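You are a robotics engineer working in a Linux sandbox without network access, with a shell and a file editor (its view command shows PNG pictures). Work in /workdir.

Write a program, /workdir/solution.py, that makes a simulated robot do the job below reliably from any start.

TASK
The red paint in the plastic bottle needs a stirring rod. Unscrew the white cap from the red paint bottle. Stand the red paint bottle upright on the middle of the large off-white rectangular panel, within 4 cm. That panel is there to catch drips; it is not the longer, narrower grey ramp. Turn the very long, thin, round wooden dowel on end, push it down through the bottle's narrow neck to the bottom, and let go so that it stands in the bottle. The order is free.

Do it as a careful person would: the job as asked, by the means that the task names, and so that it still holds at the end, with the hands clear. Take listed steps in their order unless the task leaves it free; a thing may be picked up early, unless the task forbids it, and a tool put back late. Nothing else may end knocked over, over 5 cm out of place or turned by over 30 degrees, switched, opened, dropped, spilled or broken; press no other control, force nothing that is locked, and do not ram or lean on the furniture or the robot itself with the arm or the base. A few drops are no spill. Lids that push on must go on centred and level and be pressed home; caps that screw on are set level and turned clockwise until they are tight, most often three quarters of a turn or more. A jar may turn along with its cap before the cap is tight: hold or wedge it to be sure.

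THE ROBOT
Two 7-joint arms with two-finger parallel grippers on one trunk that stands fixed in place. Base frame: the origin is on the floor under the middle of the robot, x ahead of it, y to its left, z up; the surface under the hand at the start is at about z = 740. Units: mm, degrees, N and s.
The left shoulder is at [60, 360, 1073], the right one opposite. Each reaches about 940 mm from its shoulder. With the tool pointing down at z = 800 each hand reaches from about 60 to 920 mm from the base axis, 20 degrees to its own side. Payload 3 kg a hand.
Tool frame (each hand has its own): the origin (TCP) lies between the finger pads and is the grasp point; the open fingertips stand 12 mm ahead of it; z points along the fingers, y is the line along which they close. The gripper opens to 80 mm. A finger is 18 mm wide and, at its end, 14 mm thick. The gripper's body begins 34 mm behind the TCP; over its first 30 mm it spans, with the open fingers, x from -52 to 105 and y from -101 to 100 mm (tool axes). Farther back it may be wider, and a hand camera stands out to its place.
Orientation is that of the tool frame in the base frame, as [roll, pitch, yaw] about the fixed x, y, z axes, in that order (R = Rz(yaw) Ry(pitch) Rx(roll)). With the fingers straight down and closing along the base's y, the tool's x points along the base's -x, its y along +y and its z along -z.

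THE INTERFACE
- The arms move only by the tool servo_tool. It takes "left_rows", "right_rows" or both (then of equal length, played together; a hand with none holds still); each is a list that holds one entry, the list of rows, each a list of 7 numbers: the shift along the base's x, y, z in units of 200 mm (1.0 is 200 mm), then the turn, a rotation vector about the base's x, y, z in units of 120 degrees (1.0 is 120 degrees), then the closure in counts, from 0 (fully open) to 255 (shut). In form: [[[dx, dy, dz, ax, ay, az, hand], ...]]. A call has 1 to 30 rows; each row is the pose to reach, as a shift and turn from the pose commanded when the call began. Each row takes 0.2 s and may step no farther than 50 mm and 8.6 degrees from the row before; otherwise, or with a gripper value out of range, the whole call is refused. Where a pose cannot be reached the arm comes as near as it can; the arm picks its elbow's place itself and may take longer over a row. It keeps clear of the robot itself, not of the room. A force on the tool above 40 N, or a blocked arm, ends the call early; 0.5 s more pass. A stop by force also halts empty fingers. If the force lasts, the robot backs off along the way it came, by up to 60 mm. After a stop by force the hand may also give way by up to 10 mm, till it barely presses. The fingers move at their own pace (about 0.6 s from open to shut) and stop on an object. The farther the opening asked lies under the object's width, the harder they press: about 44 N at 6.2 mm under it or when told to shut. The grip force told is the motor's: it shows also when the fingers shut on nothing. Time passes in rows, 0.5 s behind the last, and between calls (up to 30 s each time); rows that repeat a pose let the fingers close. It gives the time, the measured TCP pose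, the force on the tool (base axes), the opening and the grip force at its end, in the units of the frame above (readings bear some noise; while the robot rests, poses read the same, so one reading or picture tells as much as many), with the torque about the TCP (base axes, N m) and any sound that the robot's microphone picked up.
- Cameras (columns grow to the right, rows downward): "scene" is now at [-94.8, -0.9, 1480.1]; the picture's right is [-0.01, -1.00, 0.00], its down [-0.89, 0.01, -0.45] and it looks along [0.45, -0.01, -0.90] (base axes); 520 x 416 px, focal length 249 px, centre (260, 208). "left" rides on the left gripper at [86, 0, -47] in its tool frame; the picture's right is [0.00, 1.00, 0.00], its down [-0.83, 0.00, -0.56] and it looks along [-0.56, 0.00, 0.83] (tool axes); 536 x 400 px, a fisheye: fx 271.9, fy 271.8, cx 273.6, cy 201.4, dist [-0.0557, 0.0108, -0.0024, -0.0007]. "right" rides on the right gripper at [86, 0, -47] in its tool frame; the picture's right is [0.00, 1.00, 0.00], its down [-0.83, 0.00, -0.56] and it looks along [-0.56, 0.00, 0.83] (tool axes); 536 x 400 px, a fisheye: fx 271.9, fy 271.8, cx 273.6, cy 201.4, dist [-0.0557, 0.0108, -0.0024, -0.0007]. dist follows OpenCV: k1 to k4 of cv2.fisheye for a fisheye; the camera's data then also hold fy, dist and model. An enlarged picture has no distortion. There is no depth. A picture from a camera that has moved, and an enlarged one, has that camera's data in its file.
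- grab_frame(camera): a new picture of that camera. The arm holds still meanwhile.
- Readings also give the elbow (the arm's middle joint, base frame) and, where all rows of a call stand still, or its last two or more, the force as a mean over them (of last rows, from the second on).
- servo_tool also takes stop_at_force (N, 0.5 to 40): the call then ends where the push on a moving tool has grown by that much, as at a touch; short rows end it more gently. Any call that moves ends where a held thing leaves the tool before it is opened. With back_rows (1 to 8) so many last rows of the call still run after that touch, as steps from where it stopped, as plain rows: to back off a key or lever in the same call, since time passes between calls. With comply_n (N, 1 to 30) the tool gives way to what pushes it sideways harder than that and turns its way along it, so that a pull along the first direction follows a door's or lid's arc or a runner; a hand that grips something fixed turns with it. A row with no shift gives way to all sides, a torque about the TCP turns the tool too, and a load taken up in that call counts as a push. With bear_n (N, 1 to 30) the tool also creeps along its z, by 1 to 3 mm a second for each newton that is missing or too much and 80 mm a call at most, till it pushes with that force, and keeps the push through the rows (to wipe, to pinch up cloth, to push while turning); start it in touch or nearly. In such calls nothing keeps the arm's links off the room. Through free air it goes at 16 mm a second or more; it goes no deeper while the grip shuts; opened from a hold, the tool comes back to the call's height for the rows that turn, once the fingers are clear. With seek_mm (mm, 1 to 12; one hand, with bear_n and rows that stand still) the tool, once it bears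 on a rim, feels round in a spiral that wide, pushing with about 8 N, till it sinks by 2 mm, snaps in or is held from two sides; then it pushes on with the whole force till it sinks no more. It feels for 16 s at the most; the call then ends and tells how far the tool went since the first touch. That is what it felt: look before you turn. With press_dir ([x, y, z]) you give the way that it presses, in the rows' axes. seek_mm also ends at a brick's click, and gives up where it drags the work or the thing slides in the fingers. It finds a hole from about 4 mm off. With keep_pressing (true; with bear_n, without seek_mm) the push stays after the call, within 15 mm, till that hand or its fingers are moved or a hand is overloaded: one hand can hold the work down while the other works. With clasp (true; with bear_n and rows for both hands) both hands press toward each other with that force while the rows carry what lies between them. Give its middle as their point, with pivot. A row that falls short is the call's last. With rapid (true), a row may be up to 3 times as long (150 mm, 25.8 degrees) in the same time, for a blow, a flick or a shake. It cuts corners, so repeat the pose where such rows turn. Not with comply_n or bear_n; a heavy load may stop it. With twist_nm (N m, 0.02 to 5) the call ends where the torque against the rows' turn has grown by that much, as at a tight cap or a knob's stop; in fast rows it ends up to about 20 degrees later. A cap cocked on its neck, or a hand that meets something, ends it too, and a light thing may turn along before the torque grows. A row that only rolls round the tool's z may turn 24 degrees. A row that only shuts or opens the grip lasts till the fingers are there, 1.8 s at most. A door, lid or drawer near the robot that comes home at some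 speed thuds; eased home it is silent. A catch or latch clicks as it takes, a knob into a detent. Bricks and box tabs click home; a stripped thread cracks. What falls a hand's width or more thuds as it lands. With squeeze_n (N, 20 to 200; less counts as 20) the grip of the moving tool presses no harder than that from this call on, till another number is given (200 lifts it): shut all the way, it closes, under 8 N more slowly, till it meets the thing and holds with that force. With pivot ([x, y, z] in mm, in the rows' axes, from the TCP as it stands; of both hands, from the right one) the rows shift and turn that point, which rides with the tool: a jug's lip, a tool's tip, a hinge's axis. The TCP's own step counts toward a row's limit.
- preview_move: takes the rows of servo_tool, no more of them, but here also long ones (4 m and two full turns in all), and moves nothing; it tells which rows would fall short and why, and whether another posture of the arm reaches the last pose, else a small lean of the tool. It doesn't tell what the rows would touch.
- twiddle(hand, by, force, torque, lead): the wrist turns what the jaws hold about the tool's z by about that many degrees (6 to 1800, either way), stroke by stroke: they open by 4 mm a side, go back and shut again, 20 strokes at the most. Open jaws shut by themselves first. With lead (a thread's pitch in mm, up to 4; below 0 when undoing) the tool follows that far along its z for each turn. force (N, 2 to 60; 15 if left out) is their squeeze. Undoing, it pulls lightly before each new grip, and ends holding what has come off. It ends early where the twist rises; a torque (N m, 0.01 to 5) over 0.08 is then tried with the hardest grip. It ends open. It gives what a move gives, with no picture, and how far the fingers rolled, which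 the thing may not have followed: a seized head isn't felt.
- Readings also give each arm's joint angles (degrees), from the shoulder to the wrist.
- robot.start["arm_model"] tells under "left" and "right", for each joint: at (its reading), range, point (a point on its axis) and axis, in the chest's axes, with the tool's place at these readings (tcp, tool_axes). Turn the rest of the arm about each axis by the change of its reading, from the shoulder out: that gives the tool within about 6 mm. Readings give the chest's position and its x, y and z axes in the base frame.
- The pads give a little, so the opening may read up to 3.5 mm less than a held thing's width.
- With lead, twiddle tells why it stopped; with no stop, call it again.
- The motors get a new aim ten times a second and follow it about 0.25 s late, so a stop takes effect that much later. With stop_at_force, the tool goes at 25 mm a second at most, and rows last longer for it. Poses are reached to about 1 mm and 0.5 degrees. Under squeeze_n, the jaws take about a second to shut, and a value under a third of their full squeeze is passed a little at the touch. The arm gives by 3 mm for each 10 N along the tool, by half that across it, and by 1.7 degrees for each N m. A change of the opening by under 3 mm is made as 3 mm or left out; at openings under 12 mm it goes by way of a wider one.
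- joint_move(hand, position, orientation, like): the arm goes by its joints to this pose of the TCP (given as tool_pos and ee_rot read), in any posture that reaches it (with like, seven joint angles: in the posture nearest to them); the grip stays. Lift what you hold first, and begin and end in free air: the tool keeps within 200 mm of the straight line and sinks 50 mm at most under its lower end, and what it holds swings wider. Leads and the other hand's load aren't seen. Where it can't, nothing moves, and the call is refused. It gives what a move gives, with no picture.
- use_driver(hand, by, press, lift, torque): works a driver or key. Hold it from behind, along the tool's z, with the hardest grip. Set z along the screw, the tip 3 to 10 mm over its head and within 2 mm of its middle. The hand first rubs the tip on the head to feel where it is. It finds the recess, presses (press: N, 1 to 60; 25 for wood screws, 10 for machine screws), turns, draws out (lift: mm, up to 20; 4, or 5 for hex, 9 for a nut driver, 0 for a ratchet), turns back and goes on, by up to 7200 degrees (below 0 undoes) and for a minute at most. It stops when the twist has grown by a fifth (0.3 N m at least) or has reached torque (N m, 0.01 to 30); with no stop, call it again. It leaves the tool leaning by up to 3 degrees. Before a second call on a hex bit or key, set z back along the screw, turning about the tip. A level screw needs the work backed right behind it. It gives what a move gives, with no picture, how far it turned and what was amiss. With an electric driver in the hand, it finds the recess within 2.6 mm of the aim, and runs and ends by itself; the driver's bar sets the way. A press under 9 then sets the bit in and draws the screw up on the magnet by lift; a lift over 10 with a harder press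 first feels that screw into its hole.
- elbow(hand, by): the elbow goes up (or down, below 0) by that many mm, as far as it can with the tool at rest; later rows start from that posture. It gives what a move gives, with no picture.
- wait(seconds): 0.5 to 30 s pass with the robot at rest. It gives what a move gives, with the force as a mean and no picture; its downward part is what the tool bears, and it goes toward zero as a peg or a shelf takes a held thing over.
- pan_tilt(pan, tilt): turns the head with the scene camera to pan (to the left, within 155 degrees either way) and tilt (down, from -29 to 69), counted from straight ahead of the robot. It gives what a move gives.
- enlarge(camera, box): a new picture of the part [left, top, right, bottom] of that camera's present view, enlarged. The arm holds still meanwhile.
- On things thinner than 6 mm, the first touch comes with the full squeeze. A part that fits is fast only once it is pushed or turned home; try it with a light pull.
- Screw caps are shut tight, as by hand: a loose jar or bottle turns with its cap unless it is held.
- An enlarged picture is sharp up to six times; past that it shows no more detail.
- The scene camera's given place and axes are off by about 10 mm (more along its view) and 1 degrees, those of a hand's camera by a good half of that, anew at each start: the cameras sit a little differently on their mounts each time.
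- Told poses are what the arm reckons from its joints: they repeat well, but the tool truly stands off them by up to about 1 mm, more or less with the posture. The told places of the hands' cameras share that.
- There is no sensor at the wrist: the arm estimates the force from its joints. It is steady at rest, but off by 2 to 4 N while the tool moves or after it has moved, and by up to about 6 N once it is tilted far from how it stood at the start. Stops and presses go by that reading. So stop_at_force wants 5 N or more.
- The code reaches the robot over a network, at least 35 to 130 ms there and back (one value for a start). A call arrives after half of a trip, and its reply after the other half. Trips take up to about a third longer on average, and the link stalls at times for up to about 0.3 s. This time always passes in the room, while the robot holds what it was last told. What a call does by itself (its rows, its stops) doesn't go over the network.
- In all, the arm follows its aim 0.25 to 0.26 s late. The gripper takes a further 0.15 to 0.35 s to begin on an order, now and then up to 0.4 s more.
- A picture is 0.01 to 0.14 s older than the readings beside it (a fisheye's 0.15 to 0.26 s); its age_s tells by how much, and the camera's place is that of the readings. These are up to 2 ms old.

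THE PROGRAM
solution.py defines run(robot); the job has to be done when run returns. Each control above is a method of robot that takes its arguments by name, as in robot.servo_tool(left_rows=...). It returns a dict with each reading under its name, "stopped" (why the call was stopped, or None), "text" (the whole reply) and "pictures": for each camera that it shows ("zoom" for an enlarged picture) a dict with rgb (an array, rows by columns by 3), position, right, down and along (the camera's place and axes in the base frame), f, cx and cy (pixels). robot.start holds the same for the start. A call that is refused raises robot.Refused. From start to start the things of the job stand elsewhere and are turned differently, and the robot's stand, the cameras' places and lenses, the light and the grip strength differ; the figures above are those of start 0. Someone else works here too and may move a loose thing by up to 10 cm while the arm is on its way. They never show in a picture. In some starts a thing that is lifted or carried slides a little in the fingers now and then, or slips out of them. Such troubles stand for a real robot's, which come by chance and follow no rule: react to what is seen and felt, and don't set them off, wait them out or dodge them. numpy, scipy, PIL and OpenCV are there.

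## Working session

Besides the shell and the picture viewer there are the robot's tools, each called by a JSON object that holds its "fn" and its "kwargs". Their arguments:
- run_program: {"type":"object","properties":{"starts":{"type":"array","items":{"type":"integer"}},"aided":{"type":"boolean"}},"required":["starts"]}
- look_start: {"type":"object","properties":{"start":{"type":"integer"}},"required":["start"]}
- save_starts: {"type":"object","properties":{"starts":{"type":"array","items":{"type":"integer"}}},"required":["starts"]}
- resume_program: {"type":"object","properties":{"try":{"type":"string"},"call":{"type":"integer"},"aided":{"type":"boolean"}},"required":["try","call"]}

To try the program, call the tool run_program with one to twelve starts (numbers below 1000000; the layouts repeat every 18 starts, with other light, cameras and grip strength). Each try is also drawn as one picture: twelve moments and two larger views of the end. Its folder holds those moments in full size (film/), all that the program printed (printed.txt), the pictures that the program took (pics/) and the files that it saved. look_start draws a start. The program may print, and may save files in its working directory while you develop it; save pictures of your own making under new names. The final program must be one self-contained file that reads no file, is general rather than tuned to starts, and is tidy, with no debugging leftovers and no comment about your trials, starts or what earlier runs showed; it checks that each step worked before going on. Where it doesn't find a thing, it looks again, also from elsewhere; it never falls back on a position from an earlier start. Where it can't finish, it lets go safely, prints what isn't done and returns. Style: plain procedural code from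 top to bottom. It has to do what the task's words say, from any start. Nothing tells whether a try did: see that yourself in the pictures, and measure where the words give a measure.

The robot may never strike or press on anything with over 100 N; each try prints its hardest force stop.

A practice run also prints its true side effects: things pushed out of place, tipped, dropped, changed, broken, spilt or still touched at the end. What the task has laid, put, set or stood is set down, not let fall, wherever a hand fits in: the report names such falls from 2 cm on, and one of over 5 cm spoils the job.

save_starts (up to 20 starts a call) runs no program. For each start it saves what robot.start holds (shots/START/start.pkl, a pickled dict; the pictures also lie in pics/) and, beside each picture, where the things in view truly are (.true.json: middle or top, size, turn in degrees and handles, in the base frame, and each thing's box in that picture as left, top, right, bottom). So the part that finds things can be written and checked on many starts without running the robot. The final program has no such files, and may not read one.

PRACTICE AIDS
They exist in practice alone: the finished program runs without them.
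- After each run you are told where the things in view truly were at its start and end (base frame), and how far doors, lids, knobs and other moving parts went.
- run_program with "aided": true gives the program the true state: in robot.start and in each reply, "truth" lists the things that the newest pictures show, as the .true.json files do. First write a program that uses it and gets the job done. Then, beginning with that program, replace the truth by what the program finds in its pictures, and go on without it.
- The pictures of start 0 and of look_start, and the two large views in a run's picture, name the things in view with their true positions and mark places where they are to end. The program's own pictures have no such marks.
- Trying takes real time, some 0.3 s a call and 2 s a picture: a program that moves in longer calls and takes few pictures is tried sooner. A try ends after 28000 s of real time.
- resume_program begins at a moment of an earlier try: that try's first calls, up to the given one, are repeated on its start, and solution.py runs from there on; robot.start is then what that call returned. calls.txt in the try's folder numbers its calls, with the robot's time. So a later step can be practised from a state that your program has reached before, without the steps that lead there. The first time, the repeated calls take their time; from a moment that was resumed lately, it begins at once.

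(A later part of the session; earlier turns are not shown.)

```bash
cd /workdir; cat dev/p3_job.py
```

```text
# ---------------------------------------------------------------- the bench

def find_closed_bottle(pic):
    return find_bottle(pic, CLOSED_BOTTLE)


def off_panel(job, place):
    """How far this place lies outside the panel; below 0 on it."""
    middle, heading = job.panel
    return beyond_panel(*(place[:2] - middle), heading)


def floor_at(job, place):
    """The height that a thing stands on at this place."""
    return BENCH + PANEL_THICKNESS * (off_panel(job, place) < 0)


def survey(job):
    """Finds the three things and chooses the spot where the bottle is to be opened."""
    views, bottles = [], []
    for hand in ("left", "right"):
        go_high(job, hand, VIEWS[hand][0])
        pic = look(job, hand)
        base = find_closed_bottle(pic)
        bottles += [] if base is None else [(distance(base, pic["position"]), base)]
        views.append((pic, 0 if base is None else draw_bottle(pic, base, CLOSED_BOTTLE, margin=7)))
    (left, _), (right, _) = views
    job.panel = (find_whole_panel(left) or find_whole_panel(right)
                 or search(job, ("left", "right"), find_whole_panel, "panel")[0])
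    job.dowel = job.dowel_home = find_dowel(right) or search(job, ("right", "left"), find_dowel, "dowel")[0]
    job.bottle = (min(bottles, key=lambda seen: seen[0])[1] if bottles
                  else search(job, ("right", "left"), find_closed_bottle, "bottle")[0])
    job.maps = map_bench(views, job.dowel, [(job.panel[0], 120)])
    job.spot = choose_place(job.maps, SHARED, (480, 40), BOTTLE_ROOM)


# ---------------------------------------------------------------- moving the bottle

def measure_camera(job, hand, base):
    """Sees the bottle from three headings, which parts the camera's error from the bottle's place."""
    arm = job.arms[hand]
    blocks, places = [], []
    for heading in CAP_HEADINGS[hand]:
        move(job, hand, base + HOVER * UP, heading)
        seen, match = fit_bottle(look(job, hand), base, CLOSED_BOTTLE, height=True)
        expect(match > 0.55, "the bottle is no longer under the hand")
        blocks.append(np.c_[np.eye(3)[:, :2], orientation(job, hand).as_matrix()])
        places.append(seen - base[2] * UP)
    blocks, places = np.vstack(blocks), np.concatenate(places)
    solution = np.linalg.lstsq(blocks, places, rcond=None)[0]
    misfit = (blocks @ solution - places).reshape(3, 3)
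    expect(abs(misfit[:, :2]).max() < 2 and abs(solution[2:]).max() < 25, "the bottle moved while it was measured")
    arm.camera_error = solution[2:]
    return point(solution, base[2])


def see_bottle(job, hand, shape, within):
    """Updates the place of the standing bottle from close by; it has to be about where it was."""
    base, match = fit_bottle(look(job, hand), job.bottle, shape)
    moved = distance(base, job.bottle)
    if match > 0.5:
        job.bottle = base
    expect(match > 0.5 and moved < within, "the bottle is not where it was")


def hover_over_cap(job, hand):
    """Brings the open hand over the cap from above, and measures where the bottle stands."""
    arm = job.arms[hand]
    grip(job, hand, 80)
    heading = CAP_HEADINGS[hand][0 if arm.camera_error is None else -1]
    move(job, hand, point(arm.position, max(arm.position[2], 1000)))
    move(job, hand, point(job.bottle, 1000), heading, 90)
    base = find_closed_bottle(look(job, hand))
    if base is None:
        job.bottle = search(job, (hand,), find_closed_bottle, "bottle")[0]
        raise Setback("the bottle has been moved")
    job.bottle = point(base, floor_at(job, base))
    if arm.camera_error is None:
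        job.bottle = measure_camera(job, hand, job.bottle)
    else:
        move(job, hand, job.bottle + HOVER * UP)
        see_bottle(job, hand, CLOSED_BOTTLE, 15)


def set_down(job, hand):
    """Lowers the held bottle till it stands, and lets go of it."""
    floor = floor_at(job, job.bottle)
    above = touch_down(job, hand, job.arms[hand].rest - BENCH + floor)
    job.bottle = point(job.bottle, floor)
    expect(abs(above) < 5, "the bottle does not stand where it should")
    release(job, hand)


def carry(job, hand, shape, target):
    """Takes the held bottle just clear of the bench to above the target, watching it in the fingers.

    Where it has slid and there is level ground under it, it is set down and gripped anew."""
    arm = job.arms[hand]
    grip_height, width, what = (CARRY_GRIP, 30, "cap") if arm.dip > 45 else (BODY_GRIP, 2 * BODY_RADIUS, "bottle")
    for _ in range(40):
        way, outside = target[:2] - job.bottle[:2], off_panel(job, job.bottle)
        height = BENCH + CARRY_HEIGHT + PANEL_THICKNESS * (outside < 125)
        slid = arm.position[2] - job.bottle[2] - grip_height
        if np.linalg.norm(way) < 4:
            return
        if slid > 7 and not -15 < outside < BODY_RADIUS + 12:
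            set_down(job, hand)
            see_bottle(job, hand, shape, 10)
            move(job, hand, job.bottle + grip_height * UP, speed=8)
            grasp(job, hand, width, BENCH + grip_height, what)
            continue
        stride = 80 if outside < 15 else np.clip(outside - 50, 35, 80)
        way *= 0 if job.bottle[2] < height - 12 else min(1, stride / np.linalg.norm(way))
        hold = job.bottle - arm.position
        job.bottle = point(job.bottle[:2] + way, height)
        move(job, hand, job.bottle - hold, speed=16)
        base, match = fit_bottle(look(job, hand), job.bottle, shape, height=True)
        expect(match > 0.45 and gap(job, hand) > 20, "the bottle slipped out of the fingers")
        job.bottle, arm.rest = base, BENCH + arm.position[2] - base[2]
    raise Setback("the bottle keeps sliding in the fingers")


def bring_bottle(job):
    """Carries the bottle by its cap to the spot, with the right hand if that reaches it.

    Ends with the right hand open over the cap."""
    hand, other = ("right", "left") if distance(job.bottle, RIGHT_SHOULDER) < RIGHT_REACH else ("left", "right")
    go_high(job, other, PARKED[other])
    hover_over_cap(job, hand)
    if distance(job.bottle, job.spot) > 12:
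        move(job, hand, job.bottle + HOVER * UP)
        move(job, hand, job.bottle + CARRY_GRIP * UP, speed=14)
        see_bottle(job, hand, CLOSED_BOTTLE, 4)
        grasp(job, hand, 30, BENCH + CARRY_GRIP, "cap")
        carry(job, hand, CLOSED_BOTTLE, job.spot)
        set_down(job, hand)
        grip(job, hand, 80)
        withdraw(job, hand)
    if hand == "left":
        go_high(job, hand, PARKED[hand])
        hover_over_cap(job, "right")
    else:
        see_bottle(job, hand, CLOSED_BOTTLE, 15)
    expect(distance(job.bottle, job.spot) < 20, "the bottle is not at the spot")


def take_by_body(job, eye, shape):
    """The left hand comes in level from the left and shuts on the bottle; eye is the hand that watches."""
    grip(job, "left", 80)
    move(job, "left", point(job.bottle + (0, 200, 0), 1080), 270, 55)
    move(job, "left", job.bottle + (0, 130, 160), 270, 0)
    move(job, "left", job.bottle + (0, 70, BODY_GRIP + 12), speed=30)
    see_bottle(job, eye, shape, 12)
    move(job, "left", job.bottle + (0, 50, BODY_GRIP + 10), speed=15)
    move(job, "left", job.bottle + (0, 0, BODY_GRIP + 10), speed=12)
    move(job, "left", job.bottle + BODY_GRIP * UP, speed=8)
    grasp(job, "left", 2 * BODY_RADIUS, BENCH + BODY_GRIP, "bottle")
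    see_bottle(job, eye, shape, 5)


def hold_bottle(job):
    bring_bottle(job)
    take_by_body(job, "right", CLOSED_BOTTLE)


# ---------------------------------------------------------------- the cap

def neck_shows(job):
    """Whether the left camera sees the bare neck. The bottle's known place then tells that camera's error."""
    arm = job.arms["left"]
    base, match = fit_bottle(look(job, "left"), job.bottle, OPEN_BOTTLE, height=True)
    shows = match > 0.72 and np.linalg.norm(base - job.bottle) < 24
    if shows:
        known = 0 if arm.camera_error is None else arm.camera_error
        arm.camera_error = known + orientation(job, "left").inv().apply(base - job.bottle)
    return shows


def unscrew_cap(job):
    """Turns the cap anticlockwise stroke by stroke, till it follows a light pull, and lifts it off."""
    move(job, "right", job.bottle + HOVER * UP, 235, 90)
    grip(job, "right", 60)
    place = job.bottle + TWIST_GRIP * UP
    for _ in range(14):
        move(job, "right", place, 235, speed=12)
        grasp(job, "right", 30, None, "cap")
        place = place + 0.8 * UP
        move(job, "right", place, 305)
        before = position(job, "right")[2]
        move(job, "right", place + 5 * UP, speed=3)
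        if position(job, "right")[2] - before > 3.4:
            move(job, "right", place + 38 * UP, speed=8)
            expect(gap(job, "right") > 20, "the cap slipped out of the fingers")
            return
        move(job, "right", place)
        grip(job, "right", 42)
    raise Setback("the cap does not come off")


def put_cap_down(job):
    x, y = job.bottle[:2]
    job.cap = choose_place(job.maps, (x - 120, x + 120, y - 200, y - 104), (x - 20, y - 110), CAP_ROOM)
    rest = BENCH + TWIST_GRIP - 108
    move(job, "right", point(job.cap, job.arms["right"].position[2]), 270, speed=30)
    job.arms["right"].rest = rest
    move(job, "right", point(job.cap, rest + 22), speed=30)
    touch_down(job, "right", rest)
    release(job, "right")
    withdraw(job, "right")


def remove_cap(job):
    if not neck_shows(job):
        unscrew_cap(job)
        put_cap_down(job)
        expect(neck_shows(job), "the cap is still on the bottle")


# ---------------------------------------------------------------- the dowel

def choose_dowel_grip(job, pic, ends, offsets):
    """Place, heading and offset from the dowel's middle of a grip with room for the hand.

    The hand heads for one of the given ends, which becomes the top."""
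    low_things = [(job.panel[0], 120)] + ([] if job.cap is None else [(job.cap, 45)])
    maps = map_bench([(pic, 0)], job.dowel, low_things)
    choices = []
    for end in ends:
        heading = 100 + (heading_of(end - np.mean(job.dowel, 0)) - 100) % 360
        if heading < 400:
            places = end - np.outer(DOWEL_LENGTH / 2 - offsets, toward(heading))
            spare = spare_room(maps, places, heading, PICK_ROOM)
            scores = np.minimum(spare, 10) - 0.2 * abs(offsets - 50) - 0.02 * heading
            best = scores.argmax()
            choices.append((scores[best], places[best], heading, offsets[best]))
    score, *choice = max(choices, key=lambda choice: choice[0])
    expect(score > -55, "there is no room for the hand at the dowel")
    return choice


def see_dowel(job, place, heading, offset, within):
    """Place and heading of the grip by a close look at the dowel's nearer end; it must not have moved."""
    end = place + (DOWEL_LENGTH / 2 - offset) * toward(heading)
    ends = [pair for a, b in wooden_lines(look(job, "right"), 60) for pair in ((a, b), (b, a))
            if (a - b) @ toward(heading) > 0.97 * distance(a, b)]
    expect(ends, "the dowel is not where it was")
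    near, far = min(ends, key=lambda pair: distance(pair[0], end))
    heading += (heading_of(near - far) - heading + 180) % 360 - 180
    seen = near - (DOWEL_LENGTH / 2 - offset) * toward(heading)
    expect(distance(seen, place) < within, "the dowel is not where it was")
    return seen, heading


def pinch_dowel(job, place, heading, offset):
    """Pinches the dowel with the fingertips on the bench, and lifts it a little."""
    arm = job.arms["right"]
    rest = BENCH + FINGERTIP
    grip(job, "right", 30)
    move(job, "right", point(place, 1020), heading)
    move(job, "right", point(place, 880))
    place, heading = see_dowel(job, place, heading, offset, 25)
    move(job, "right", point(place, rest + 14), heading, speed=25)
    place, heading = see_dowel(job, place, heading, offset, 8)
    move(job, "right", point(place, rest + 9), heading, speed=10)
    expect(abs(touch_down(job, "right", rest)) < 3, "the fingers do not reach the bench")
    see_dowel(job, place, heading, offset, 7)
    grasp(job, "right", 2 * DOWEL_RADIUS, rest, "dowel")
    move(job, "right", point(place, rest + 28), speed=8)
    go_on_with_dowel(job, point(place, 930), arm.heading, 90)


def look_for_dowel(job):
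    grip(job, "right", 80)
    job.dowel, pic = search(job, ("right",), find_dowel, "dowel", np.mean(job.dowel, 0) - (40, 0))
    return pic


def pick_dowel(job):
    """Takes the dowel a little off its middle. Returns the length below the grip.

    If it has come to lean on the bottle or the left hand, it is first taken by its lower end and laid back."""
    pic = look_for_dowel(job)
    x, y = (np.linspace(*job.dowel, 30) - job.bottle[:2]).T
    if np.any((abs(x) < 110) & (y > -BODY_RADIUS)):
        pinch_dowel(job, *choose_dowel_grip(job, pic, job.dowel[:1], np.array([115.0, 120.0])))
        job.dowel = right_end, left_end = job.dowel_home
        heading = heading_of(right_end - left_end)
        move(job, "right", point(right_end - 25 * toward(heading), 930), heading, speed=30)
        job.arms["right"].way_back = [(point(job.arms["right"].position, BENCH + 50), heading, 90)]
        let_go(job, "right")
        pic = look_for_dowel(job)
    place, heading, offset = choose_dowel_grip(job, pic, job.dowel, np.arange(20.0, 105.0, 5.0))
    pinch_dowel(job, place, heading, offset)
    return DOWEL_LENGTH / 2 + offset


def go_on_with_dowel(job, target, heading, dip, speed=30):
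    """Moves the hand with the dowel, and notes the way back."""
    arm = job.arms["right"]
    arm.way_back.append((arm.position, arm.heading, arm.dip))
    move(job, "right", target, heading, dip, speed=speed)
    expect(gap(job, "right") > 1.5, "the dowel slipped out of the fingers")


def measure_tip(job, tip):
    """Hangs the dowel left and right of the neck, in the left camera's view.

    tip is where its lower end should be, from the hand; returns where it is."""
    eye, home = look(job, "left")["position"], job.arms["right"].position
    headings = heading_of(job.bottle - eye) + np.array([-31, 31])
    pics, hands = [], []
    for heading in headings:
        station = point(eye[:2] + 125 * toward(heading), job.bottle[2] + MOUTH - 18)
        move(job, "right", station - tip, speed=25)
        pics.append(look(job, "left"))
        hands.append(position(job, "right"))
        move(job, "right", home, speed=25)
    job.empty_neck = pics[-1]
    sights = [find_hanging_dowel(*view) for view in zip(pics, pics[::-1], headings)]
    expect(all(sights), "the dowel's lower end is not to be seen")
    (a, b), ((heading_a, slope_a), (heading_b, slope_b)) = eye - np.array(hands), sights
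    reach_a, reach_b = np.linalg.solve(np.c_[toward(heading_a), -toward(heading_b)], (b - a)[:2])
    return point(a[:2] + reach_a * toward(heading_a), min(a[2] + reach_a * slope_a, b[2] + reach_b * slope_b))


def insert_dowel(job):
    """Turns the dowel on end, pushes it down to the bottle's bottom and lets go."""
    arm = job.arms["right"]
    length = pick_dowel(job)
    pinch = np.array([0, FINGERTIP - DOWEL_RADIUS, 0])
    tip = pinch - length * UP
    mouth = job.bottle + MOUTH * UP
    beside = mouth + (0, -105, 20)
    go_on_with_dowel(job, point(beside, 980), 90, 75)
    go_on_with_dowel(job, beside - tip, 90, 0)

    tip = measure_tip(job, tip)
    dip = np.degrees(np.arctan2(tip[1] - pinch[1], -tip[2]))
    expect(abs(dip) < 25 and abs(tip[0]) < 15 and tip[2] < -150, "the dowel has shifted in the fingers")
    tip = (attitude(90, dip) * attitude(90, 0).inv()).apply(tip)
    go_on_with_dowel(job, beside - tip, 90, dip)
    go_on_with_dowel(job, mouth + 20 * UP - tip, 90, dip, speed=20)
    arm.way_back.append((arm.position, 90, dip))
    above = touch_down(job, "right", job.bottle[2] + 3.5 - tip[2])
    expect(-12 < above < 50 and gap(job, "right") > 1.5, "the dowel did not reach the bottle's bottom")
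    release(job, "right")
    withdraw(job, "right")


def dowel_stands(job):
    """Whether the left camera sees the dowel rise out of the neck."""
    if job.empty_neck is None:
        return False
    pic = look(job, "left")
    eye = pic["position"]
    sight = find_hanging_dowel(pic, job.empty_neck, heading_of(job.bottle - eye))
    if sight is None:
        return False
    low = eye + distance(eye, job.bottle) * point(toward(sight[0]), sight[1])
    return distance(low, job.bottle) < 12 and abs(low[2] - job.bottle[2] - MOUTH) < 8


def stand_dowel(job):
    if not dowel_stands(job):
        insert_dowel(job)
        expect(dowel_stands(job), "the dowel does not stand in the bottle")


# ---------------------------------------------------------------- the panel

def see_panel_from_head(job):
    """The panel under or near the carried bottle, whose known place tells the head camera's error."""
    pic = look_from_head(job, point(job.bottle, BENCH + 30), 210)
    seen = find_bottle(pic, OPEN_BOTTLE, job.bottle)
    if seen is None:
        return None
    pic["position"] = pic["position"] + job.bottle - seen
    hidden = draw_arm(job, "left", pic, draw_bottle(pic, job.bottle, OPEN_BOTTLE, margin=5))
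    return find_panel(pic, hidden, 0.25)


def see_from_above(job):
    """Finds the panel and the open bottle anew, with the left hand high above them."""
    def find_both(pic):
        base = find_bottle(pic, OPEN_BOTTLE, point(job.bottle, floor_at(job, job.bottle)))
        if base is None:
            return None
        panel = find_panel(pic, draw_bottle(pic, base, OPEN_BOTTLE, margin=5), 0.5)
        return panel and (base, panel)

    above = (job.bottle[:2] + job.panel[0]) / 2 - (60, 0)
    (base, job.panel), _ = search(job, ("left",), find_both, "upright bottle with the panel", above)
    job.bottle = point(base, floor_at(job, base))


def place_bottle(job):
    """Stands the bottle on the panel's middle, and checks that from above."""
    if job.arms["left"].rest is None:
        see_from_above(job)
        take_by_body(job, "left", OPEN_BOTTLE)
    for _ in range(3):
        carry(job, "left", OPEN_BOTTLE, job.panel[0])
        seen = see_panel_from_head(job)
        if seen is None or not 20 < distance(seen[0], job.panel[0]) < 140:
            break
        job.panel = seen
    set_down(job, "left")
    withdraw(job, "left")
    see_from_above(job)
    expect(distance(job.bottle, job.panel[0]) < 25, "the bottle is not on the panel's middle")


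# ---------------------------------------------------------------- the job

# What is to be done, how, which hands let go before another attempt, how many attempts there are,
# and whether the later steps need it.
STEPS = [("finding the things", survey, (), 2, True),
         ("taking hold of the bottle", hold_bottle, ("left", "right"), 6, True),
         ("taking off the cap", remove_cap, ("right",), 3, True),
         ("standing the dowel in the bottle", stand_dowel, ("right",), 6, False),
         ("standing the bottle on the panel", place_bottle, ("left",), 5, True)]


def free_hands(job, hands):
    for hand in hands:
        for _ in range(3):
            try:
                let_go(job, hand)
                break
            except (Setback, job.robot.Refused):
                continue


def attempt(job, step, hands, attempts):
    """Does a step, starting it afresh after a setback. Tells whether it worked in the end."""
    for _ in range(attempts):
        try:
            step(job)
            return True
        except (Setback, job.robot.Refused) as setback:
            print(f"Setback: {setback}.")
            free_hands(job, hands)
    return False


def run(robot):
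    job = start_job(robot)
    undone = [name for name, *_ in STEPS]
    for name, step, hands, attempts, needed in STEPS:
        if attempt(job, step, hands, attempts):
            undone.remove(name)
        elif needed:
            free_hands(job, ("right", "left"))
            break
    print(f"Not done: {', '.join(undone)}." if undone else "The open bottle stands on the panel with the dowel in it.")
```

```bash
cd /workdir; cat dev/dbg.py dev/faults.py; cat runs/018_start113/printed.txt; ls runs/018_start113; grep -n -i -E "stop|force" runs/018_start113/trace.txt | head -40
```

```text
# ======== development logging (not part of the program) ========
import pickle as _pk, traceback as _tb, time as _time, inspect as _ins
np.set_printoptions(precision=1, suppress=True, linewidth=200)
_LOG = []; _TXT = []; _JOB = []
def _f(v):
    if isinstance(v, (tuple, list)): return '(' + ', '.join(_f(x) for x in v) + ')'
    if isinstance(v, (float, np.floating)): return '%.2f' % v
    if isinstance(v, dict): return '{}'
    if isinstance(v, SimpleNamespace): return ''
    if isinstance(v, np.ndarray) and v.size > 8: return '[..]'
    return str(v)
def _say(*a): _TXT.append('%6.1f ' % (_JOB[0].reading['t'] if _JOB else 0) + ' '.join(map(str, a)))
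def _wrap(name, args=True):
    fn = globals()[name]
    def w(*a, **k):
        try: r = fn(*a, **k)
        except Exception as e:
            _say(name, 'RAISED', e); raise
        _say(name, _f([x for x in a if not (name=='fit_bottle' and isinstance(x,list))]) if args else '', '->', _f(r), '<', _ins.stack()[1].function); return r
    globals()[name] = w
for _n in 'pinch_dowel fit_bottle find_panel find_dowel find_hanging_dowel choose_place touch_down measure_camera choose_dowel_grip see_dowel measure_tip see_panel_from_head neck_shows dowel_stands'.split(): _wrap(_n, _n in ('fit_bottle', 'touch_down', 'measure_tip', 'see_dowel'))
_start_job = start_job
def start_job(robot):
    job = _start_job(robot); _JOB[:] = [job]; return job
_add = add_colours
def add_colours(pic):
    job = _JOB[0]; st = _ins.stack()
    _LOG.append(dict(tag=st[2].function + '<' + st[3].function, cam='', pic=dict(pic), st={k: v for k, v in job.reading.items() if k not in ('pictures', 'arm_model')}, bottle=job.bottle, truth=_R[0].truth))
    _say('PIC', len(_LOG) - 1, _LOG[-1]['tag'], _R[0].brief())
    return _add(pic)
class _Spy:
    def __init__(s, robot): s.r = robot; s.start = robot.start; s.Refused = robot.Refused; s.truth = None
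    def brief(s):
        return ' '.join('%s%s t%s' % (t['name'].split()[-1], t['centre'], t.get('tilt')) for t in s.truth or [] if t['name'] in ('red paint bottle', 'lid', 'wooden dowel', 'spare floor panel'))
    def __getattr__(s, n):
        def call(**k):
            r = getattr(s.r, n)(**k); s.truth = r.get('truth')
            if n == 'servo_tool':
                h = 'left' if 'left_rows' in k else 'right'
                extra = [l for l in r['text'].split('\n') if 'reach' in l]
                _TXT.append('%6.1f   %s %s F%s gap %s q %s %s %s' % (r['t'], h[0], r[h + '_tool_pos'], r[h + '_ft_force'], r[h + '_finger_gap'], ' '.join('%d' % v for v in r[h + '_joint angles']), (r['stopped'] or '')[:110], extra or ''))
                snd = [l for l in r['text'].split('\n') if 'sound' in l or 'heard' in l]
                if snd: _TXT.append('   SOUND %s' % snd)
            return r
        return call
_R = []
_run = run
_print = print
def print(*a):
    _say('PRINT', *a); _print('%.0f' % _JOB[0].reading['t'], *a)
def run(robot):
    _R[:] = [_Spy(robot)]
    try: _run(_R[0])
    except Exception: _TXT.append(_tb.format_exc()); raise
    finally:
        _say('errors', [_f(a.camera_error) for a in _JOB[0].arms.values()])
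        _pk.dump(_LOG, open('log.pkl', 'wb')); open('trace.txt', 'w').write('\n'.join(_TXT) + '\n')

# ======== development only: lets things go on purpose, to exercise the recovery ========
import random as _rnd
_rnd.seed(_time.time_ns())
_DONE = set()
_mt = measure_tip
def measure_tip(job, tip):
    if 'dowel' in _DONE: return _mt(job, tip)
    _DONE.add('dowel'); arm = job.arms['right']
    move(job, 'right', arm.position + (_rnd.uniform(-50, 50), _rnd.uniform(-20, 20), 0), 90 + _rnd.uniform(-20, 20), _rnd.uniform(2, 14))
    print('FAULT dowel', arm.position - job.bottle, round(arm.heading), round(arm.dip))
    grip(job, 'right', 12); job.robot.wait(seconds=1); grip(job, 'right', 0)
    raise Setback('dropped')
_sv = survey
def survey(job):
    _sv(job); a = _rnd.uniform(0, 360); job.panel = (job.panel[0] + _rnd.uniform(50, 100) * toward(a), job.panel[1] + _rnd.uniform(-20, 20)); print('FAULT panel belief', job.panel[0])
    job.bottle = job.bottle + point(_rnd.uniform(40, 100) * toward(_rnd.uniform(0, 360)), 0); print('FAULT bottle belief', job.bottle)
STEPS[0] = (STEPS[0][0], survey, *STEPS[0][2:])
4 FAULT panel belief [424.5 272.2]
4 FAULT bottle belief [375.   70.1 740. ]
144 Setback: the hand missed the dowel.
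188 FAULT dowel [ -38.8 -105.3  343.5] 95 11
192 Setback: dropped.
211 Setback: the dowel is not to be seen.
230 Setback: the dowel is not where it was.
251 Setback: the dowel is not where it was.
272 Setback: the dowel is not where it was.
309 Setback: the bottle is not on the panel's middle.
351 Not done: standing the dowel in the bottle.
calls.txt
film
film.png
log.pkl
pics
printed.txt
solution.py
trace.txt
39:  31.6   r [474.3, 38.9, 860.9] F[-0.2, -0.6, -1.9] gap 28.6 q 7 28 36 121 -26 38 6 stopped in row 9 (right hand): the force on the tool changed by as much as was asked; the commanded pose now l 
40:  33.1   r [474.4, 38.9, 861.0] F[1.0, 0.7, -1.5] gap 28.6 q 7 28 36 121 -26 38 6 stopped in row 5 (right hand): the force on the tool changed by as much as was asked; the commanded pose now l 
92: 112.8   r [456.2, -71.1, 760.5] F[-0.2, -0.1, 0.3] gap 28.8 q 0 33 30 133 -44 23 -22 stopped in row 12 (right hand): the force on the tool changed by as much as was asked; the commanded pose now  
93: 114.5   r [456.3, -71.0, 760.5] F[0.7, 0.4, 0.3] gap 28.8 q 0 33 30 133 -44 23 -22 stopped in row 5 (right hand): the force on the tool changed by as much as was asked; the commanded pose now l 
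119: 141.4   r [424.5, -265.1, 752.2] F[1.2, 0.4, 2.5] gap 30.2 q -13 23 16 152 -53 8 -4 stopped in row 6 (right hand): the force on the tool changed by as much as was asked; the commanded pose now l 
120: 142.9   r [424.2, -264.9, 752.2] F[0.5, 0.0, 1.6] gap 30.2 q -14 23 17 152 -53 8 -5 stopped in row 5 (right hand): the force on the tool changed by as much as was asked; the commanded pose now l 
124: 144.0   r [424.0, -264.6, 752.6] F[0.6, 0.2, 0.6] gap 15.5 q -14 23 17 152 -52 8 -5 stopped in row 1 (right hand): the force on the tool passed its limit at 40 N (the readings are from after the 
147: 168.7   r [424.9, -264.8, 752.4] F[1.7, -0.1, 1.2] gap 29.7 q -19 24 22 151 -58 10 -1 stopped in row 7 (right hand): the force on the tool passed its limit at 40 N (the readings are from after the 
148: 170.2   r [424.9, -264.8, 752.2] F[1.4, -0.1, 0.9] gap 29.7 q -19 24 22 151 -58 10 -1 stopped in row 5 (right hand): the force on the tool changed by as much as was asked; the commanded pose now l 
281: 296.3   l [423.8, 272.4, 806.1] F[0.1, -2.0, -1.5] gap 63.1 q -11 38 -6 136 73 95 3 stopped in row 10 (left hand): the force on the tool changed by as much as was asked; the commanded pose now l 
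282: 297.6   l [423.8, 272.4, 806.0] F[0.0, -2.0, 0.7] gap 63.1 q -11 38 -6 136 73 95 3 stopped in row 4 (left hand): the force on the tool changed by as much as was asked; the commanded pose now li 
321: 338.0   l [471.9, 309.7, 805.8] F[0.7, -2.9, 0.1] gap 63.0 q -13 42 -8 126 72 99 8 stopped in row 10 (left hand): the force on the tool changed by as much as was asked; the commanded pose now l 
322: 339.3   l [472.0, 309.4, 805.9] F[1.7, -3.1, 0.1] gap 63.0 q -12 42 -8 126 72 98 9 stopped in row 4 (left hand): the force on the tool changed by as much as was asked; the commanded pose now li 
```

```bash
cd /workdir; cat dev/p1_vision.py
```

```text
# ---------------------------------------------------------------- pictures

def point(xy, z):
    return np.array([xy[0], xy[1], z], float)


def toward(heading):
    return np.array([np.cos(np.radians(heading)), np.sin(np.radians(heading))])


def heading_of(way):
    return np.degrees(np.arctan2(way[1], way[0])) % 360


def distance(a, b):
    """Distance over the bench, heights aside."""
    return float(np.hypot(a[0] - b[0], a[1] - b[1]))


def ramp(value, low, high):
    return np.clip((value - low) / (high - low), 0, 1)


def project(pic, points):
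    """Pixel (column, row) of points of the base frame."""
    axes = np.array([pic["right"], pic["down"], pic["along"]])
    x, y, z = np.moveaxis((np.asarray(points, float) - pic["position"]) @ axes.T, -1, 0)
    if pic.get("model") == "fisheye":
        off_axis = np.hypot(x, y) + 1e-9
        angle = np.arctan2(off_axis, z)
        capped = np.minimum(angle, 1.3)
        scale = angle * np.polyval([*pic["dist"][::-1], 1], capped ** 2) / off_axis
    else:
        scale = 1 / np.maximum(z, 1.0)
    return np.stack([pic["cx"] + pic["f"] * scale * x, pic["cy"] + pic.get("fy", pic["f"]) * scale * y], -1)


def sample(pic, layer, points):
    """Values of a layer of the picture at a 2-D array of points; 0 where they are out of view."""
    return cv2.remap(layer, project(pic, points).astype(np.float32), None, cv2.INTER_LINEAR)


def grid(z, step):
    """The searched area as an array of points at height z; rows go with x, columns with y."""
    x, y = np.meshgrid(np.arange(AREA[0], AREA[1], step), np.arange(AREA[2], AREA[3], step), indexing="ij")
    return np.dstack([x, y, np.full_like(x, z)])


def add_colours(pic):
    """Adds layers from 0 to 1 that tell how much each pixel looks like each material."""
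    rgb = cv2.GaussianBlur(pic["rgb"].astype(np.float32), (0, 0), 0.7)
    r, g, b = np.moveaxis(rgb, -1, 0)
    value = rgb.mean(2)
    rows, columns = np.indices(value.shape)
    seen = np.ones(value.shape, bool)
    if pic.get("model") == "fisheye":
        # The rim of the lens and the hand's own fingers show nothing of the bench.
        seen = (np.hypot(columns - pic["cx"], rows - pic["cy"]) < 0.94 * pic["f"]) & (rows < 258)
    dull = seen & (r < 1.5 * b + 4) & (b < 1.2 * r + 4) & (value < 75)
    bench = float(np.median(value[dull])) if dull.sum() > 500 else 30.0
    pic["smooth"] = rgb
    pic["seen"] = seen.astype(np.float32)
    pic["red"] = ramp((r - 1.6 * g) / (r + 25), 0.1, 0.35) * ramp((b - g) / (r + 25), -0.01, 0.05)
    pic["white"] = ramp(rgb.min(2) / bench, 2.2, 3.2) * ramp(rgb.min(2) / (rgb.max(2) + 1), 0.6, 0.72)
    pic["wood"] = ramp(g / bench, 1.5, 2.3) * ramp((g - b) / (g + 10), 0.1, 0.18) * ramp(g / (r + 1), 0.66, 0.74)
    grey = (r < 1.6 * b + 3) & (rgb.max(2) < 1.25 * r + 4)
    pic["bare"] = (grey & (0.38 * bench < value) & (value < 2.3 * bench)).astype(np.float32)
    return pic


def fill_hull(image, pixels, value):
    hull = cv2.convexHull(np.round(np.clip(pixels, -2000, 2000) * 16).astype(np.int32))
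    cv2.fillConvexPoly(image, hull, value, cv2.LINE_8, 4)


def climb(score, start, steps, halvings):
    """Pattern search for the highest score; steps holds the directions to try, at full size."""
    best, top = np.array(start, float), score(np.array(start, float))
    for size in 0.5 ** np.arange(halvings + 1):
        for _ in range(25):
            before = top
            for step in steps:
                for trial in (best + size * step, best - size * step):
                    value = score(trial)
                    if value > top:
                        best, top = trial, value
                        break
            if top == before:
                break
    return best, top


# ---------------------------------------------------------------- finding the bottle

def draw_bottle(pic, base, shape, margin=0.0):
    """The upright bottle as the camera would see it: an image of RED, WHITE, and OTHER elsewhere.

    With a margin the whole outline is filled."""
    circle = np.c_[toward(np.arange(0, 360, 10)).T, np.zeros(36)]
    image = np.zeros(pic["red"].shape, np.uint8)
    for low, low_radius, high, high_radius, look in shape:
        rims = np.r_[circle * (low_radius + margin) + low * UP, circle * (high_radius + margin) + high * UP]
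        fill_hull(image, project(pic, base + rims), 1 if margin else look)
    return image


def fit_bottle(pic, base, shape, height=False):
    """Moves the bottle's drawing onto the picture. Returns its base and a match up to 1."""
    evidence = {RED: 2 * pic["red"] - 1, WHITE: 2 * pic["white"] - 1}

    def score(guess):
        image = draw_bottle(pic, guess, shape)
        return sum(cv2.sumElems(cv2.bitwise_and(layer, layer, mask=cv2.compare(image, look, cv2.CMP_EQ)))[0]
                   for look, layer in evidence.items())

    steps = list(4 * np.eye(3)[:2])
    if height:
        sight = base + SHOULDER * UP - pic["position"]
        steps += [4 * UP, 6 * sight / np.linalg.norm(sight)]
    best, top = climb(score, base, steps, 4)
    return best, top / max(np.count_nonzero(draw_bottle(pic, best, shape)), 150)


def find_bottle(pic, shape, near=None):
    """The base of the standing bottle, anywhere on the bench or near a former base; None if it does not show."""
    step = 3.0
    base_height = BENCH if near is None else near[2]
    points = grid(base_height + SHOULDER, step)
    red = (sample(pic, pic["red"], points) > 0.5).astype(np.uint8)
    red = cv2.morphologyEx(red, cv2.MORPH_OPEN, np.ones((3, 3), np.uint8))
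    count, labels, stats, _ = cv2.connectedComponentsWithStats(red)
    best, top = None, 0.5 if near is None else 0.3
    for blob in range(1, count):
        if 800 < stats[blob, cv2.CC_STAT_AREA] * step ** 2 < 9000:
            guess = point(points[labels == blob].mean(0), base_height)
            if near is None or distance(guess, near) < 160:
                base, match = fit_bottle(pic, guess, shape)
                if match > top:
                    best, top = base, match
    return best


# ---------------------------------------------------------------- finding the panel

def beyond_panel(x, y, heading):
    """How far points lie outside a panel with its middle at the origin; below 0 inside."""
    c, s = toward(heading)
    return np.maximum(abs(c * x + s * y) - PANEL_LENGTH / 2, abs(c * y - s * x) - PANEL_WIDTH / 2)


def find_panel(pic, hidden, least):
    """The panel's middle and heading, or None.

    hidden marks pixels where something may cover it; least is the share of it that has to show."""
    step = 4.0
    known = pic["seen"] * (hidden == 0)
    points = grid(BENCH + PANEL_THICKNESS / 2, step)
    evidence = sample(pic, (2 * pic["white"] - 1) * known, points)
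    known = sample(pic, known, points)
    x, y = np.mgrid[-27:28, -27:28] * step
    best, top = None, least
    for heading in range(0, 180, 4):
        out = beyond_panel(x, y, heading)
        inside, around = ramp(-out, 0, step), ramp(out, 0, step) * (out < 14)
        template = (inside / inside.sum() - around / around.sum()).astype(np.float32) / 2
        score = cv2.filter2D(evidence, -1, template, borderType=cv2.BORDER_CONSTANT)
        cell = np.unravel_index(score.argmax(), score.shape)
        possible = cv2.filter2D(known, -1, abs(template), borderType=cv2.BORDER_CONSTANT)[cell]
        if score[cell] > max(top, 0.75 * possible):
            best, top = (points[cell][:2], heading), score[cell]
    return best


def find_whole_panel(pic):
    return find_panel(pic, pic["red"] > 0.5, 0.7)


# ---------------------------------------------------------------- finding the dowel

def wooden_lines(pic, shortest):
    """Thin straight pieces of wood lying on the bench, each as its two ends."""
    step = 1.5
    points = grid(BENCH + DOWEL_RADIUS, step)
    rgb = sample(pic, pic["smooth"], points).astype(np.uint8)
    stands_out = cv2.absdiff(rgb, cv2.medianBlur(rgb, 15)).max(2) > 18
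    mask = stands_out & (sample(pic, pic["wood"], points) > 0.4)
    found = cv2.HoughLinesP(mask.astype(np.uint8), 1, np.pi / 360, int(0.4 * shortest / step),
                            minLineLength=0.5 * shortest / step, maxLineGap=8)
    cloud = points[mask][:, :2]
    lines = []
    for column_a, row_a, column_b, row_b in [] if found is None else found.reshape(-1, 4):
        a, b = points[row_a, column_a, :2], points[row_b, column_b, :2]
        for _ in range(4):
            middle, along = (a + b) / 2, (b - a) / np.linalg.norm(b - a)
            near = cloud[abs((cloud - middle) @ [-along[1], along[0]]) < 5]
            near = near[np.argsort((near - middle) @ along)]
            reach = (near - middle) @ along
            piece = np.r_[0, np.cumsum(np.diff(reach) > 14)]
            near = near[piece == piece[abs(reach).argmin()]]
            middle = near.mean(0)
            along = np.linalg.svd(near - middle, full_matrices=False)[2][0]
            reach = (near - middle) @ along
            a, b = middle + reach.min() * along, middle + reach.max() * along
            if distance(a, b) < 0.5 * shortest:
                break
        if distance(a, b) >= shortest and 2 < len(near) * step ** 2 / distance(a, b) < 9.5:
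            lines.append((a, b))
    return lines


def find_dowel(pic):
    """The two ends of the lying dowel, the one farther right first; None unless all of it shows."""
    lines = [sorted(line, key=lambda end: end[1]) for line in wooden_lines(pic, DOWEL_LENGTH - 22)
             if distance(*line) < DOWEL_LENGTH + 22]
    return min(lines, key=lambda line: abs(distance(*line) - DOWEL_LENGTH), default=None)


def find_hanging_dowel(pic, other, ahead):
    """Heading and slope from the level left camera to the dowel's lowest visible point, or None.

    It is looked for around the heading ahead; other is the same view with the dowel elsewhere."""
    slope, heading = np.mgrid[0.3:-0.8:-0.004, ahead - 22:ahead + 22:0.2]
    points = pic["position"] + np.dstack([*toward(heading), slope])
    bright = other["smooth"] > np.percentile(other["smooth"], 70)
    gain = np.median(pic["smooth"][bright] / other["smooth"][bright])
    now, before = sample(pic, pic["smooth"], points), gain * sample(pic, other["smooth"], points)
    r, g, b = np.moveaxis(now, -1, 0)
    mask = (abs(now - before) > 8 + 0.2 * before).any(2) & (g > 1.15 * b) & (g > 0.5 * r)
    mask = cv2.morphologyEx(mask.astype(np.uint8), cv2.MORPH_OPEN, np.ones((5, 5), np.uint8))
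    mask = cv2.morphologyEx(mask, cv2.MORPH_CLOSE, np.ones((15, 1), np.uint8))
    _, labels, stats, _ = cv2.connectedComponentsWithStats(mask)
    for blob in 1 + np.argsort(-stats[1:, cv2.CC_STAT_HEIGHT]):
        rows, columns = np.nonzero(labels == blob)
        widths = np.bincount(rows)[rows]
        width = np.sort(widths)[len(widths) // 2]
        hangs_from_above = now[max(rows[0] - 12, 0), columns[0]].max() < 15
        if hangs_from_above and rows[-1] - rows[0] > 12 and 5 < width < 60:
            clean = abs(widths - width) < 0.15 * width + 1
            line = np.polyfit(rows[clean], heading[0, columns[clean]], 1)
            return np.polyval(line, rows[-1]), slope[rows[-1], 0]
    return None


# ---------------------------------------------------------------- free room on the bench

def cell(places):
    """Row and column of the bench's map."""
    first, last = np.reshape(AREA, (2, 2)).T
    return ((np.clip(places, first, last - MAP_STEP) - first) / MAP_STEP).round().astype(int)


def map_bench(views, dowel, low_things):
    """Distances from each cell of the searched area to the nearest speck, thing and possibly tall thing.

    views pairs pictures with a mask of pixels to leave out. low_things lists discs (middle, radius).
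    The dowel and what lies beyond the bench's near edge count as specks only."""
    points = grid(BENCH, MAP_STEP)
    taken, known = np.zeros((2, *points.shape[:2]), bool)
    for pic, left_out in views:
        taken |= sample(pic, pic["seen"] * (1 - pic["bare"]) * (left_out == 0), points) > 0.5
        known |= sample(pic, pic["seen"], points) > 0.5
    edge = np.argmax((known & ~taken).sum(1) > 0.6 * known.sum(1))
    taken |= ~known
    _, labels, stats, _ = cv2.connectedComponentsWithStats(taken.astype(np.uint8))
    specks = taken & (stats[labels, cv2.CC_STAT_AREA] * MAP_STEP ** 2 > 30)
    things = cv2.morphologyEx(taken.astype(np.uint8), cv2.MORPH_OPEN, np.ones((6, 6), np.uint8))
    things[:edge + 5] = 0
    ends = [tuple(cell(end)[::-1].tolist()) for end in dowel]
    things = cv2.line(things, *ends, 0, int(44 / MAP_STEP)) > 0
    tall = things.copy()
    for middle, radius in low_things:
        tall &= np.linalg.norm(points[..., :2] - middle[:2], axis=2) > radius
    return {name: MAP_STEP * cv2.distanceTransform((~mask).astype(np.uint8), cv2.DIST_L2, 5)
            for name, mask in (("specks", specks), ("things", things), ("tall", tall))}


def spare_room(maps, places, heading, needs):
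    """By how much a hand with this heading stays clear at each place; below 0 where it does not fit."""
    spare = np.inf
    for name, ahead, aside, radius in needs:
        rows, columns = cell(places + ahead * toward(heading) + aside * toward(heading + 90)).T
        spare = np.minimum(spare, maps[name][rows, columns] - radius)
    return spare


def choose_place(maps, bounds, wish, needs):
    """The place within bounds that has room to spare and lies nearest to the wish."""
    places = np.mgrid[bounds[0]:bounds[1]:5, bounds[2]:bounds[3]:5].reshape(2, -1).T
    spare = spare_room(maps, places, 270, needs)
    best = np.argmax(np.minimum(spare, 18) - 0.12 * np.linalg.norm(places - wish, axis=1))
    expect(spare[best] > -15, "there is no clear place on the bench")
    return places[best]
```

```bash
cd /workdir; sed -n 98,152p runs/018_start113/trace.txt | cut -c1-260; echo; grep -n -B12 -A4 "passed its limit" runs/018_start116/trace.txt | cut -c1-230
```

```text
 119.1 PIC 13 neck_shows<w bottle[475.0, 38.0, 807.0] t0 panel[476.0, 311.0, 744.0] t0 dowel[450.0, -222.0, 742.0] t90 lid[456.0, -73.0, 754.0] t0
 119.1 fit_bottle ({}, [476.   38.8 740. ]) -> ([474.2  40.7 740.6], 0.88) < neck_shows
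 119.1 neck_shows  -> True < remove_cap
 119.1 dowel_stands  -> False < stand_dowel
 120.8   r [455.8, -70.7, 914.8] F[0.8, -0.1, 0.3] gap 79.8 q -21 8 56 138 -11 36 -46  
 122.5   r [455.3, -71.1, 1060.8] F[1.0, -0.5, 0.1] gap 79.8 q -19 -15 52 130 14 59 -65  
 126.9   r [408.8, -230.4, 1165.1] F[0.7, 0.0, 0.1] gap 79.8 q -32 -47 39 136 27 84 -6  
 126.9 PIC 14 search<look_for_dowel bottle[475.0, 38.0, 807.0] t0 panel[476.0, 311.0, 744.0] t0 dowel[450.0, -222.0, 742.0] t90 lid[456.0, -73.0, 754.0] t0
 126.9 find_dowel  -> ([ 374.6 -342.5], [518.5 -97.3]) < search
 126.9 choose_dowel_grip  -> ([ 420.4 -264.4], 239.59, 50.00) < pick_dowel
 128.9   r [408.8, -230.4, 1165.0] F[1.1, 0.4, 0.1] gap 30.2 q -32 -47 39 136 27 84 -6  
 132.1   r [420.1, -264.8, 1020.1] F[0.5, 0.0, -0.8] gap 30.2 q -21 -33 36 153 23 56 -62  
 133.6   r [420.4, -263.9, 879.8] F[1.5, -0.3, 1.3] gap 30.2 q -27 -9 46 160 15 26 -55  
 133.6 PIC 15 see_dowel<w bottle[475.0, 38.0, 807.0] t0 panel[476.0, 311.0, 744.0] t0 dowel[450.0, -222.0, 742.0] t90 lid[456.0, -73.0, 754.0] t0
 133.6 see_dowel (, [ 420.4 -264.4], 239.59, 50.00, 25) -> ([ 424.5 -265.9], 239.48) < pinch_dowel
 136.0   r [423.7, -265.5, 766.1] F[0.3, 0.8, 1.1] gap 30.2 q -17 20 21 154 -49 9 -8  
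 136.0 PIC 16 see_dowel<w bottle[475.0, 38.0, 807.0] t0 panel[476.0, 311.0, 744.0] t0 dowel[450.0, -222.0, 742.0] t90 lid[456.0, -73.0, 754.0] t0
 136.0 see_dowel (, [ 424.5 -265.9], 239.48, 50.00, 8) -> ([ 424.9 -264.7], 239.57) < pinch_dowel
 137.1   r [424.8, -264.3, 761.1] F[-0.5, 1.2, 0.3] gap 30.2 q -16 21 19 153 -50 9 -6  
 137.9   r [424.8, -264.4, 760.0] F[0.2, -0.2, -0.6] gap 30.2 q -15 21 19 153 -50 9 -6  
 139.6   r [424.7, -264.5, 754.1] F[1.4, 0.4, 0.7] gap 30.2 q -14 23 17 152 -52 8 -5  
 141.4   r [424.5, -265.1, 752.2] F[1.2, 0.4, 2.5] gap 30.2 q -13 23 16 152 -53 8 -4 stopped in row 6 (right hand): the force on the tool changed by as much as was asked; the commanded pose now l 
 142.9   r [424.2, -264.9, 752.2] F[0.5, 0.0, 1.6] gap 30.2 q -14 23 17 152 -53 8 -5 stopped in row 5 (right hand): the force on the tool changed by as much as was asked; the commanded pose now l 
 142.9 touch_down (, right, 752.00) -> 0.20 < pinch_dowel
 142.9 PIC 17 see_dowel<w bottle[475.0, 38.0, 807.0] t0 panel[476.0, 311.0, 744.0] t0 dowel[450.0, -222.0, 742.0] t90 lid[456.0, -73.0, 754.0] t0
 142.9 see_dowel (, [ 424.9 -264.7], 239.57, 50.00, 7) -> ([ 425.7 -264.9], 239.55) < pinch_dowel
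 144.0   r [424.0, -264.6, 752.6] F[0.6, 0.2, 0.6] gap 15.5 q -14 23 17 152 -52 8 -5 stopped in row 1 (right hand): the force on the tool passed its limit at 40 N (the readings are from after the 
 144.0 pinch_dowel RAISED the hand missed the dowel
 144.0 PRINT Setback: the hand missed the dowel.
 145.4   r [424.0, -264.6, 752.4] F[0.1, 0.9, 1.2] gap 20.5 q -14 23 17 152 -52 8 -5  
 146.6   r [424.0, -264.6, 752.4] F[0.0, 1.1, 1.1] gap 39.5 q -14 23 17 152 -52 8 -5  
 148.9   r [424.2, -264.6, 915.5] F[0.6, 0.1, 0.0] gap 39.5 q -31 -19 50 159 25 35 -62  
 148.9 dowel_stands  -> False < stand_dowel
 150.1   r [424.3, -264.6, 915.5] F[0.6, 0.2, -0.3] gap 79.5 q -31 -19 50 159 24 35 -62  
 151.8   r [424.0, -264.0, 1060.6] F[0.6, -0.4, 0.2] gap 79.5 q -26 -37 38 148 24 65 -65  
 155.0   r [406.0, -219.4, 1165.3] F[1.2, 0.0, 0.6] gap 79.5 q -37 -50 42 134 31 87 -8  
 155.0 PIC 18 search<look_for_dowel bottle[475.0, 38.0, 807.0] t0 panel[476.0, 311.0, 744.0] t0 dowel[449.0, -221.0, 742.0] t90 lid[456.0, -73.0, 754.0] t0
 155.0 find_dowel  -> ([ 373.8 -341.4], [518.1 -97. ]) < search
 155.0 choose_dowel_grip  -> ([ 419.8 -263.4], 239.43, 50.00) < pick_dowel
 156.6   r [406.0, -219.4, 1165.3] F[1.2, 0.2, 0.9] gap 29.7 q -37 -50 42 134 31 87 -8  
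 159.8   r [419.1, -263.4, 1020.5] F[0.6, 0.6, 0.3] gap 29.7 q -26 -36 41 153 27 58 -65  
 161.3   r [419.8, -262.6, 880.6] F[0.2, 0.1, 2.1] gap 29.7 q -37 -11 56 160 21 27 -59  
 161.3 PIC 19 see_dowel<w bottle[475.0, 38.0, 807.0] t0 panel[476.0, 311.0, 744.0] t0 dowel[449.0, -221.0, 742.0] t90 lid[456.0, -73.0, 754.0] t0
 161.3 see_dowel (, [ 419.8 -263.4], 239.43, 50.00, 25) -> ([ 423.7 -264.6], 239.36) < pinch_dowel
 163.7   r [423.5, -264.4, 766.1] F[2.2, 1.7, 0.7] gap 29.7 q -23 21 26 153 -53 11 -4  
 163.7 PIC 20 see_dowel<w bottle[475.0, 38.0, 807.0] t0 panel[476.0, 311.0, 744.0] t0 dowel[449.0, -221.0, 742.0] t90 lid[456.0, -73.0, 754.0] t0
 163.7 see_dowel (, [ 423.7 -264.6], 239.36, 50.00, 8) -> ([ 425.2 -264.8], 239.33) < pinch_dowel
 164.9   r [425.0, -265.0, 760.9] F[0.7, 0.4, 0.1] gap 29.7 q -22 22 24 152 -55 11 -3  
 166.8   r [425.1, -264.7, 755.0] F[0.7, 0.2, 1.1] gap 29.7 q -20 24 22 151 -57 10 -1  
 168.7   r [424.9, -264.8, 752.4] F[1.7, -0.1, 1.2] gap 29.7 q -19 24 22 151 -58 10 -1 stopped in row 7 (right hand): the force on the tool passed its limit at 40 N (the readings are from after the 
 170.2   r [424.9, -264.8, 752.2] F[1.4, -0.1, 0.9] gap 29.7 q -19 24 22 151 -58 10 -1 stopped in row 5 (right hand): the force on the tool changed by as much as was asked; the commanded pose now l 
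 170.2 touch_down (, right, 752.00) -> 0.20 < pinch_dowel
 170.2 PIC 21 see_dowel<w bottle[475.0, 38.0, 807.0] t0 panel[476.0, 311.0, 744.0] t0 dowel[449.0, -221.0, 742.0] t90 lid[456.0, -73.0, 754.0] t0
 170.2 see_dowel (, [ 425.2 -264.8], 239.33, 50.00, 7) -> ([ 425.  -263.8], 239.35) < pinch_dowel
 171.6   r [425.0, -264.7, 752.2] F[0.2, -0.4, 0.2] gap 3.9 q -19 24 21 151 -58 10 -1  

118- 139.9 PIC 17 see_dowel<w bottle[480.0, 39.0, 807.0] t0 panel[414.0, 382.0, 744.0] t0 dowel[450.0, -272.0, 742.0] t90 lid[460.0, -71.0, 754.0] t0
119- 139.9 see_dowel (, [ 426.  -315.2], 240.58, 50.00, 25) -> ([ 424.6 -315.2], 240.54) < pinch_dowel
120- 142.3   r [424.8, -315.9, 765.8] F[1.5, -1.2, 3.0] gap 30.0 q -13 18 11 157 -35 6 -27  
121- 142.3 PIC 18 see_dowel<w bottle[480.0, 39.0, 806.0] t0 panel[414.0, 382.0, 744.0] t0 dowel[450.0, -272.0, 742.0] t90 lid[460.0, -71.0, 754.0] t0
122- 142.3 see_dowel (, [ 424.6 -315.2], 240.54, 50.00, 8) -> ([ 424.1 -314.9], 240.62) < pinch_dowel
123- 143.6   r [424.5, -316.0, 760.8] F[1.5, 0.3, 1.4] gap 30.0 q -11 19 9 156 -36 5 -26  
124- 145.6   r [424.1, -315.9, 754.1] F[1.0, 0.0, 0.4] gap 30.0 q -9 20 7 156 -37 4 -25  
125- 147.8   r [424.0, -315.4, 752.4] F[0.7, 0.0, 1.2] gap 30.0 q -8 21 6 156 -38 3 -25 stopped in row 9 (right hand): the force on the tool changed by as much as was asked; the commanded pose now l 
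126- 149.0   r [424.0, -315.7, 752.4] F[2.7, -0.2, 0.3] gap 30.0 q -7 21 6 156 -38 3 -24 stopped in row 3 (right hand): the force on the tool changed by as much as was asked; the commanded pose now l 
127- 149.0 touch_down (, right, 752.00) -> 0.40 < pinch_dowel
128- 149.0 PIC 19 see_dowel<w bottle[480.0, 39.0, 807.0] t0 panel[414.0, 382.0, 744.0] t0 dowel[450.0, -272.0, 742.0] t90 lid[460.0, -71.0, 754.0] t0
129- 149.0 see_dowel (, [ 424.1 -314.9], 240.62, 50.00, 7) -> ([ 424.2 -315. ], 240.65) < pinch_dowel
130: 150.2   r [422.1, -314.2, 752.4] F[1.3, -0.3, -0.7] gap 25.1 q -8 20 6 156 -38 4 -24 stopped in row 1 (right hand): the force on the tool passed its limit at 40 N (the readings are from after the 
131- 150.2 pinch_dowel RAISED the hand missed the dowel
132- 150.2 PRINT Setback: the hand missed the dowel.
133- 151.0   r [422.2, -314.6, 752.4] F[0.4, 0.2, -0.9] gap 30.0 q -8 21 6 156 -38 4 -24  
134: 152.3   r [422.2, -314.5, 752.3] F[0.6, 1.3, 1.9] gap 49.0 q -8 21 6 156 -38 4 -24 stopped in row 1 (right hand): the force on the tool passed its limit at 40 N (the readings are from after the 
135- 154.7   r [421.8, -314.8, 915.3] F[0.5, 0.9, -0.3] gap 49.0 q -23 -17 33 161 17 34 -66  
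136- 154.7 dowel_stands  -> False < stand_dowel
137- 155.9   r [421.9, -314.8, 915.3] F[0.5, 0.9, -0.2] gap 80.2 q -23 -17 33 161 17 34 -66  
138- 157.6   r [422.3, -315.0, 1060.2] F[2.3, 1.0, 0.8] gap 80.2 q -22 -35 27 150 17 63 -68  
```

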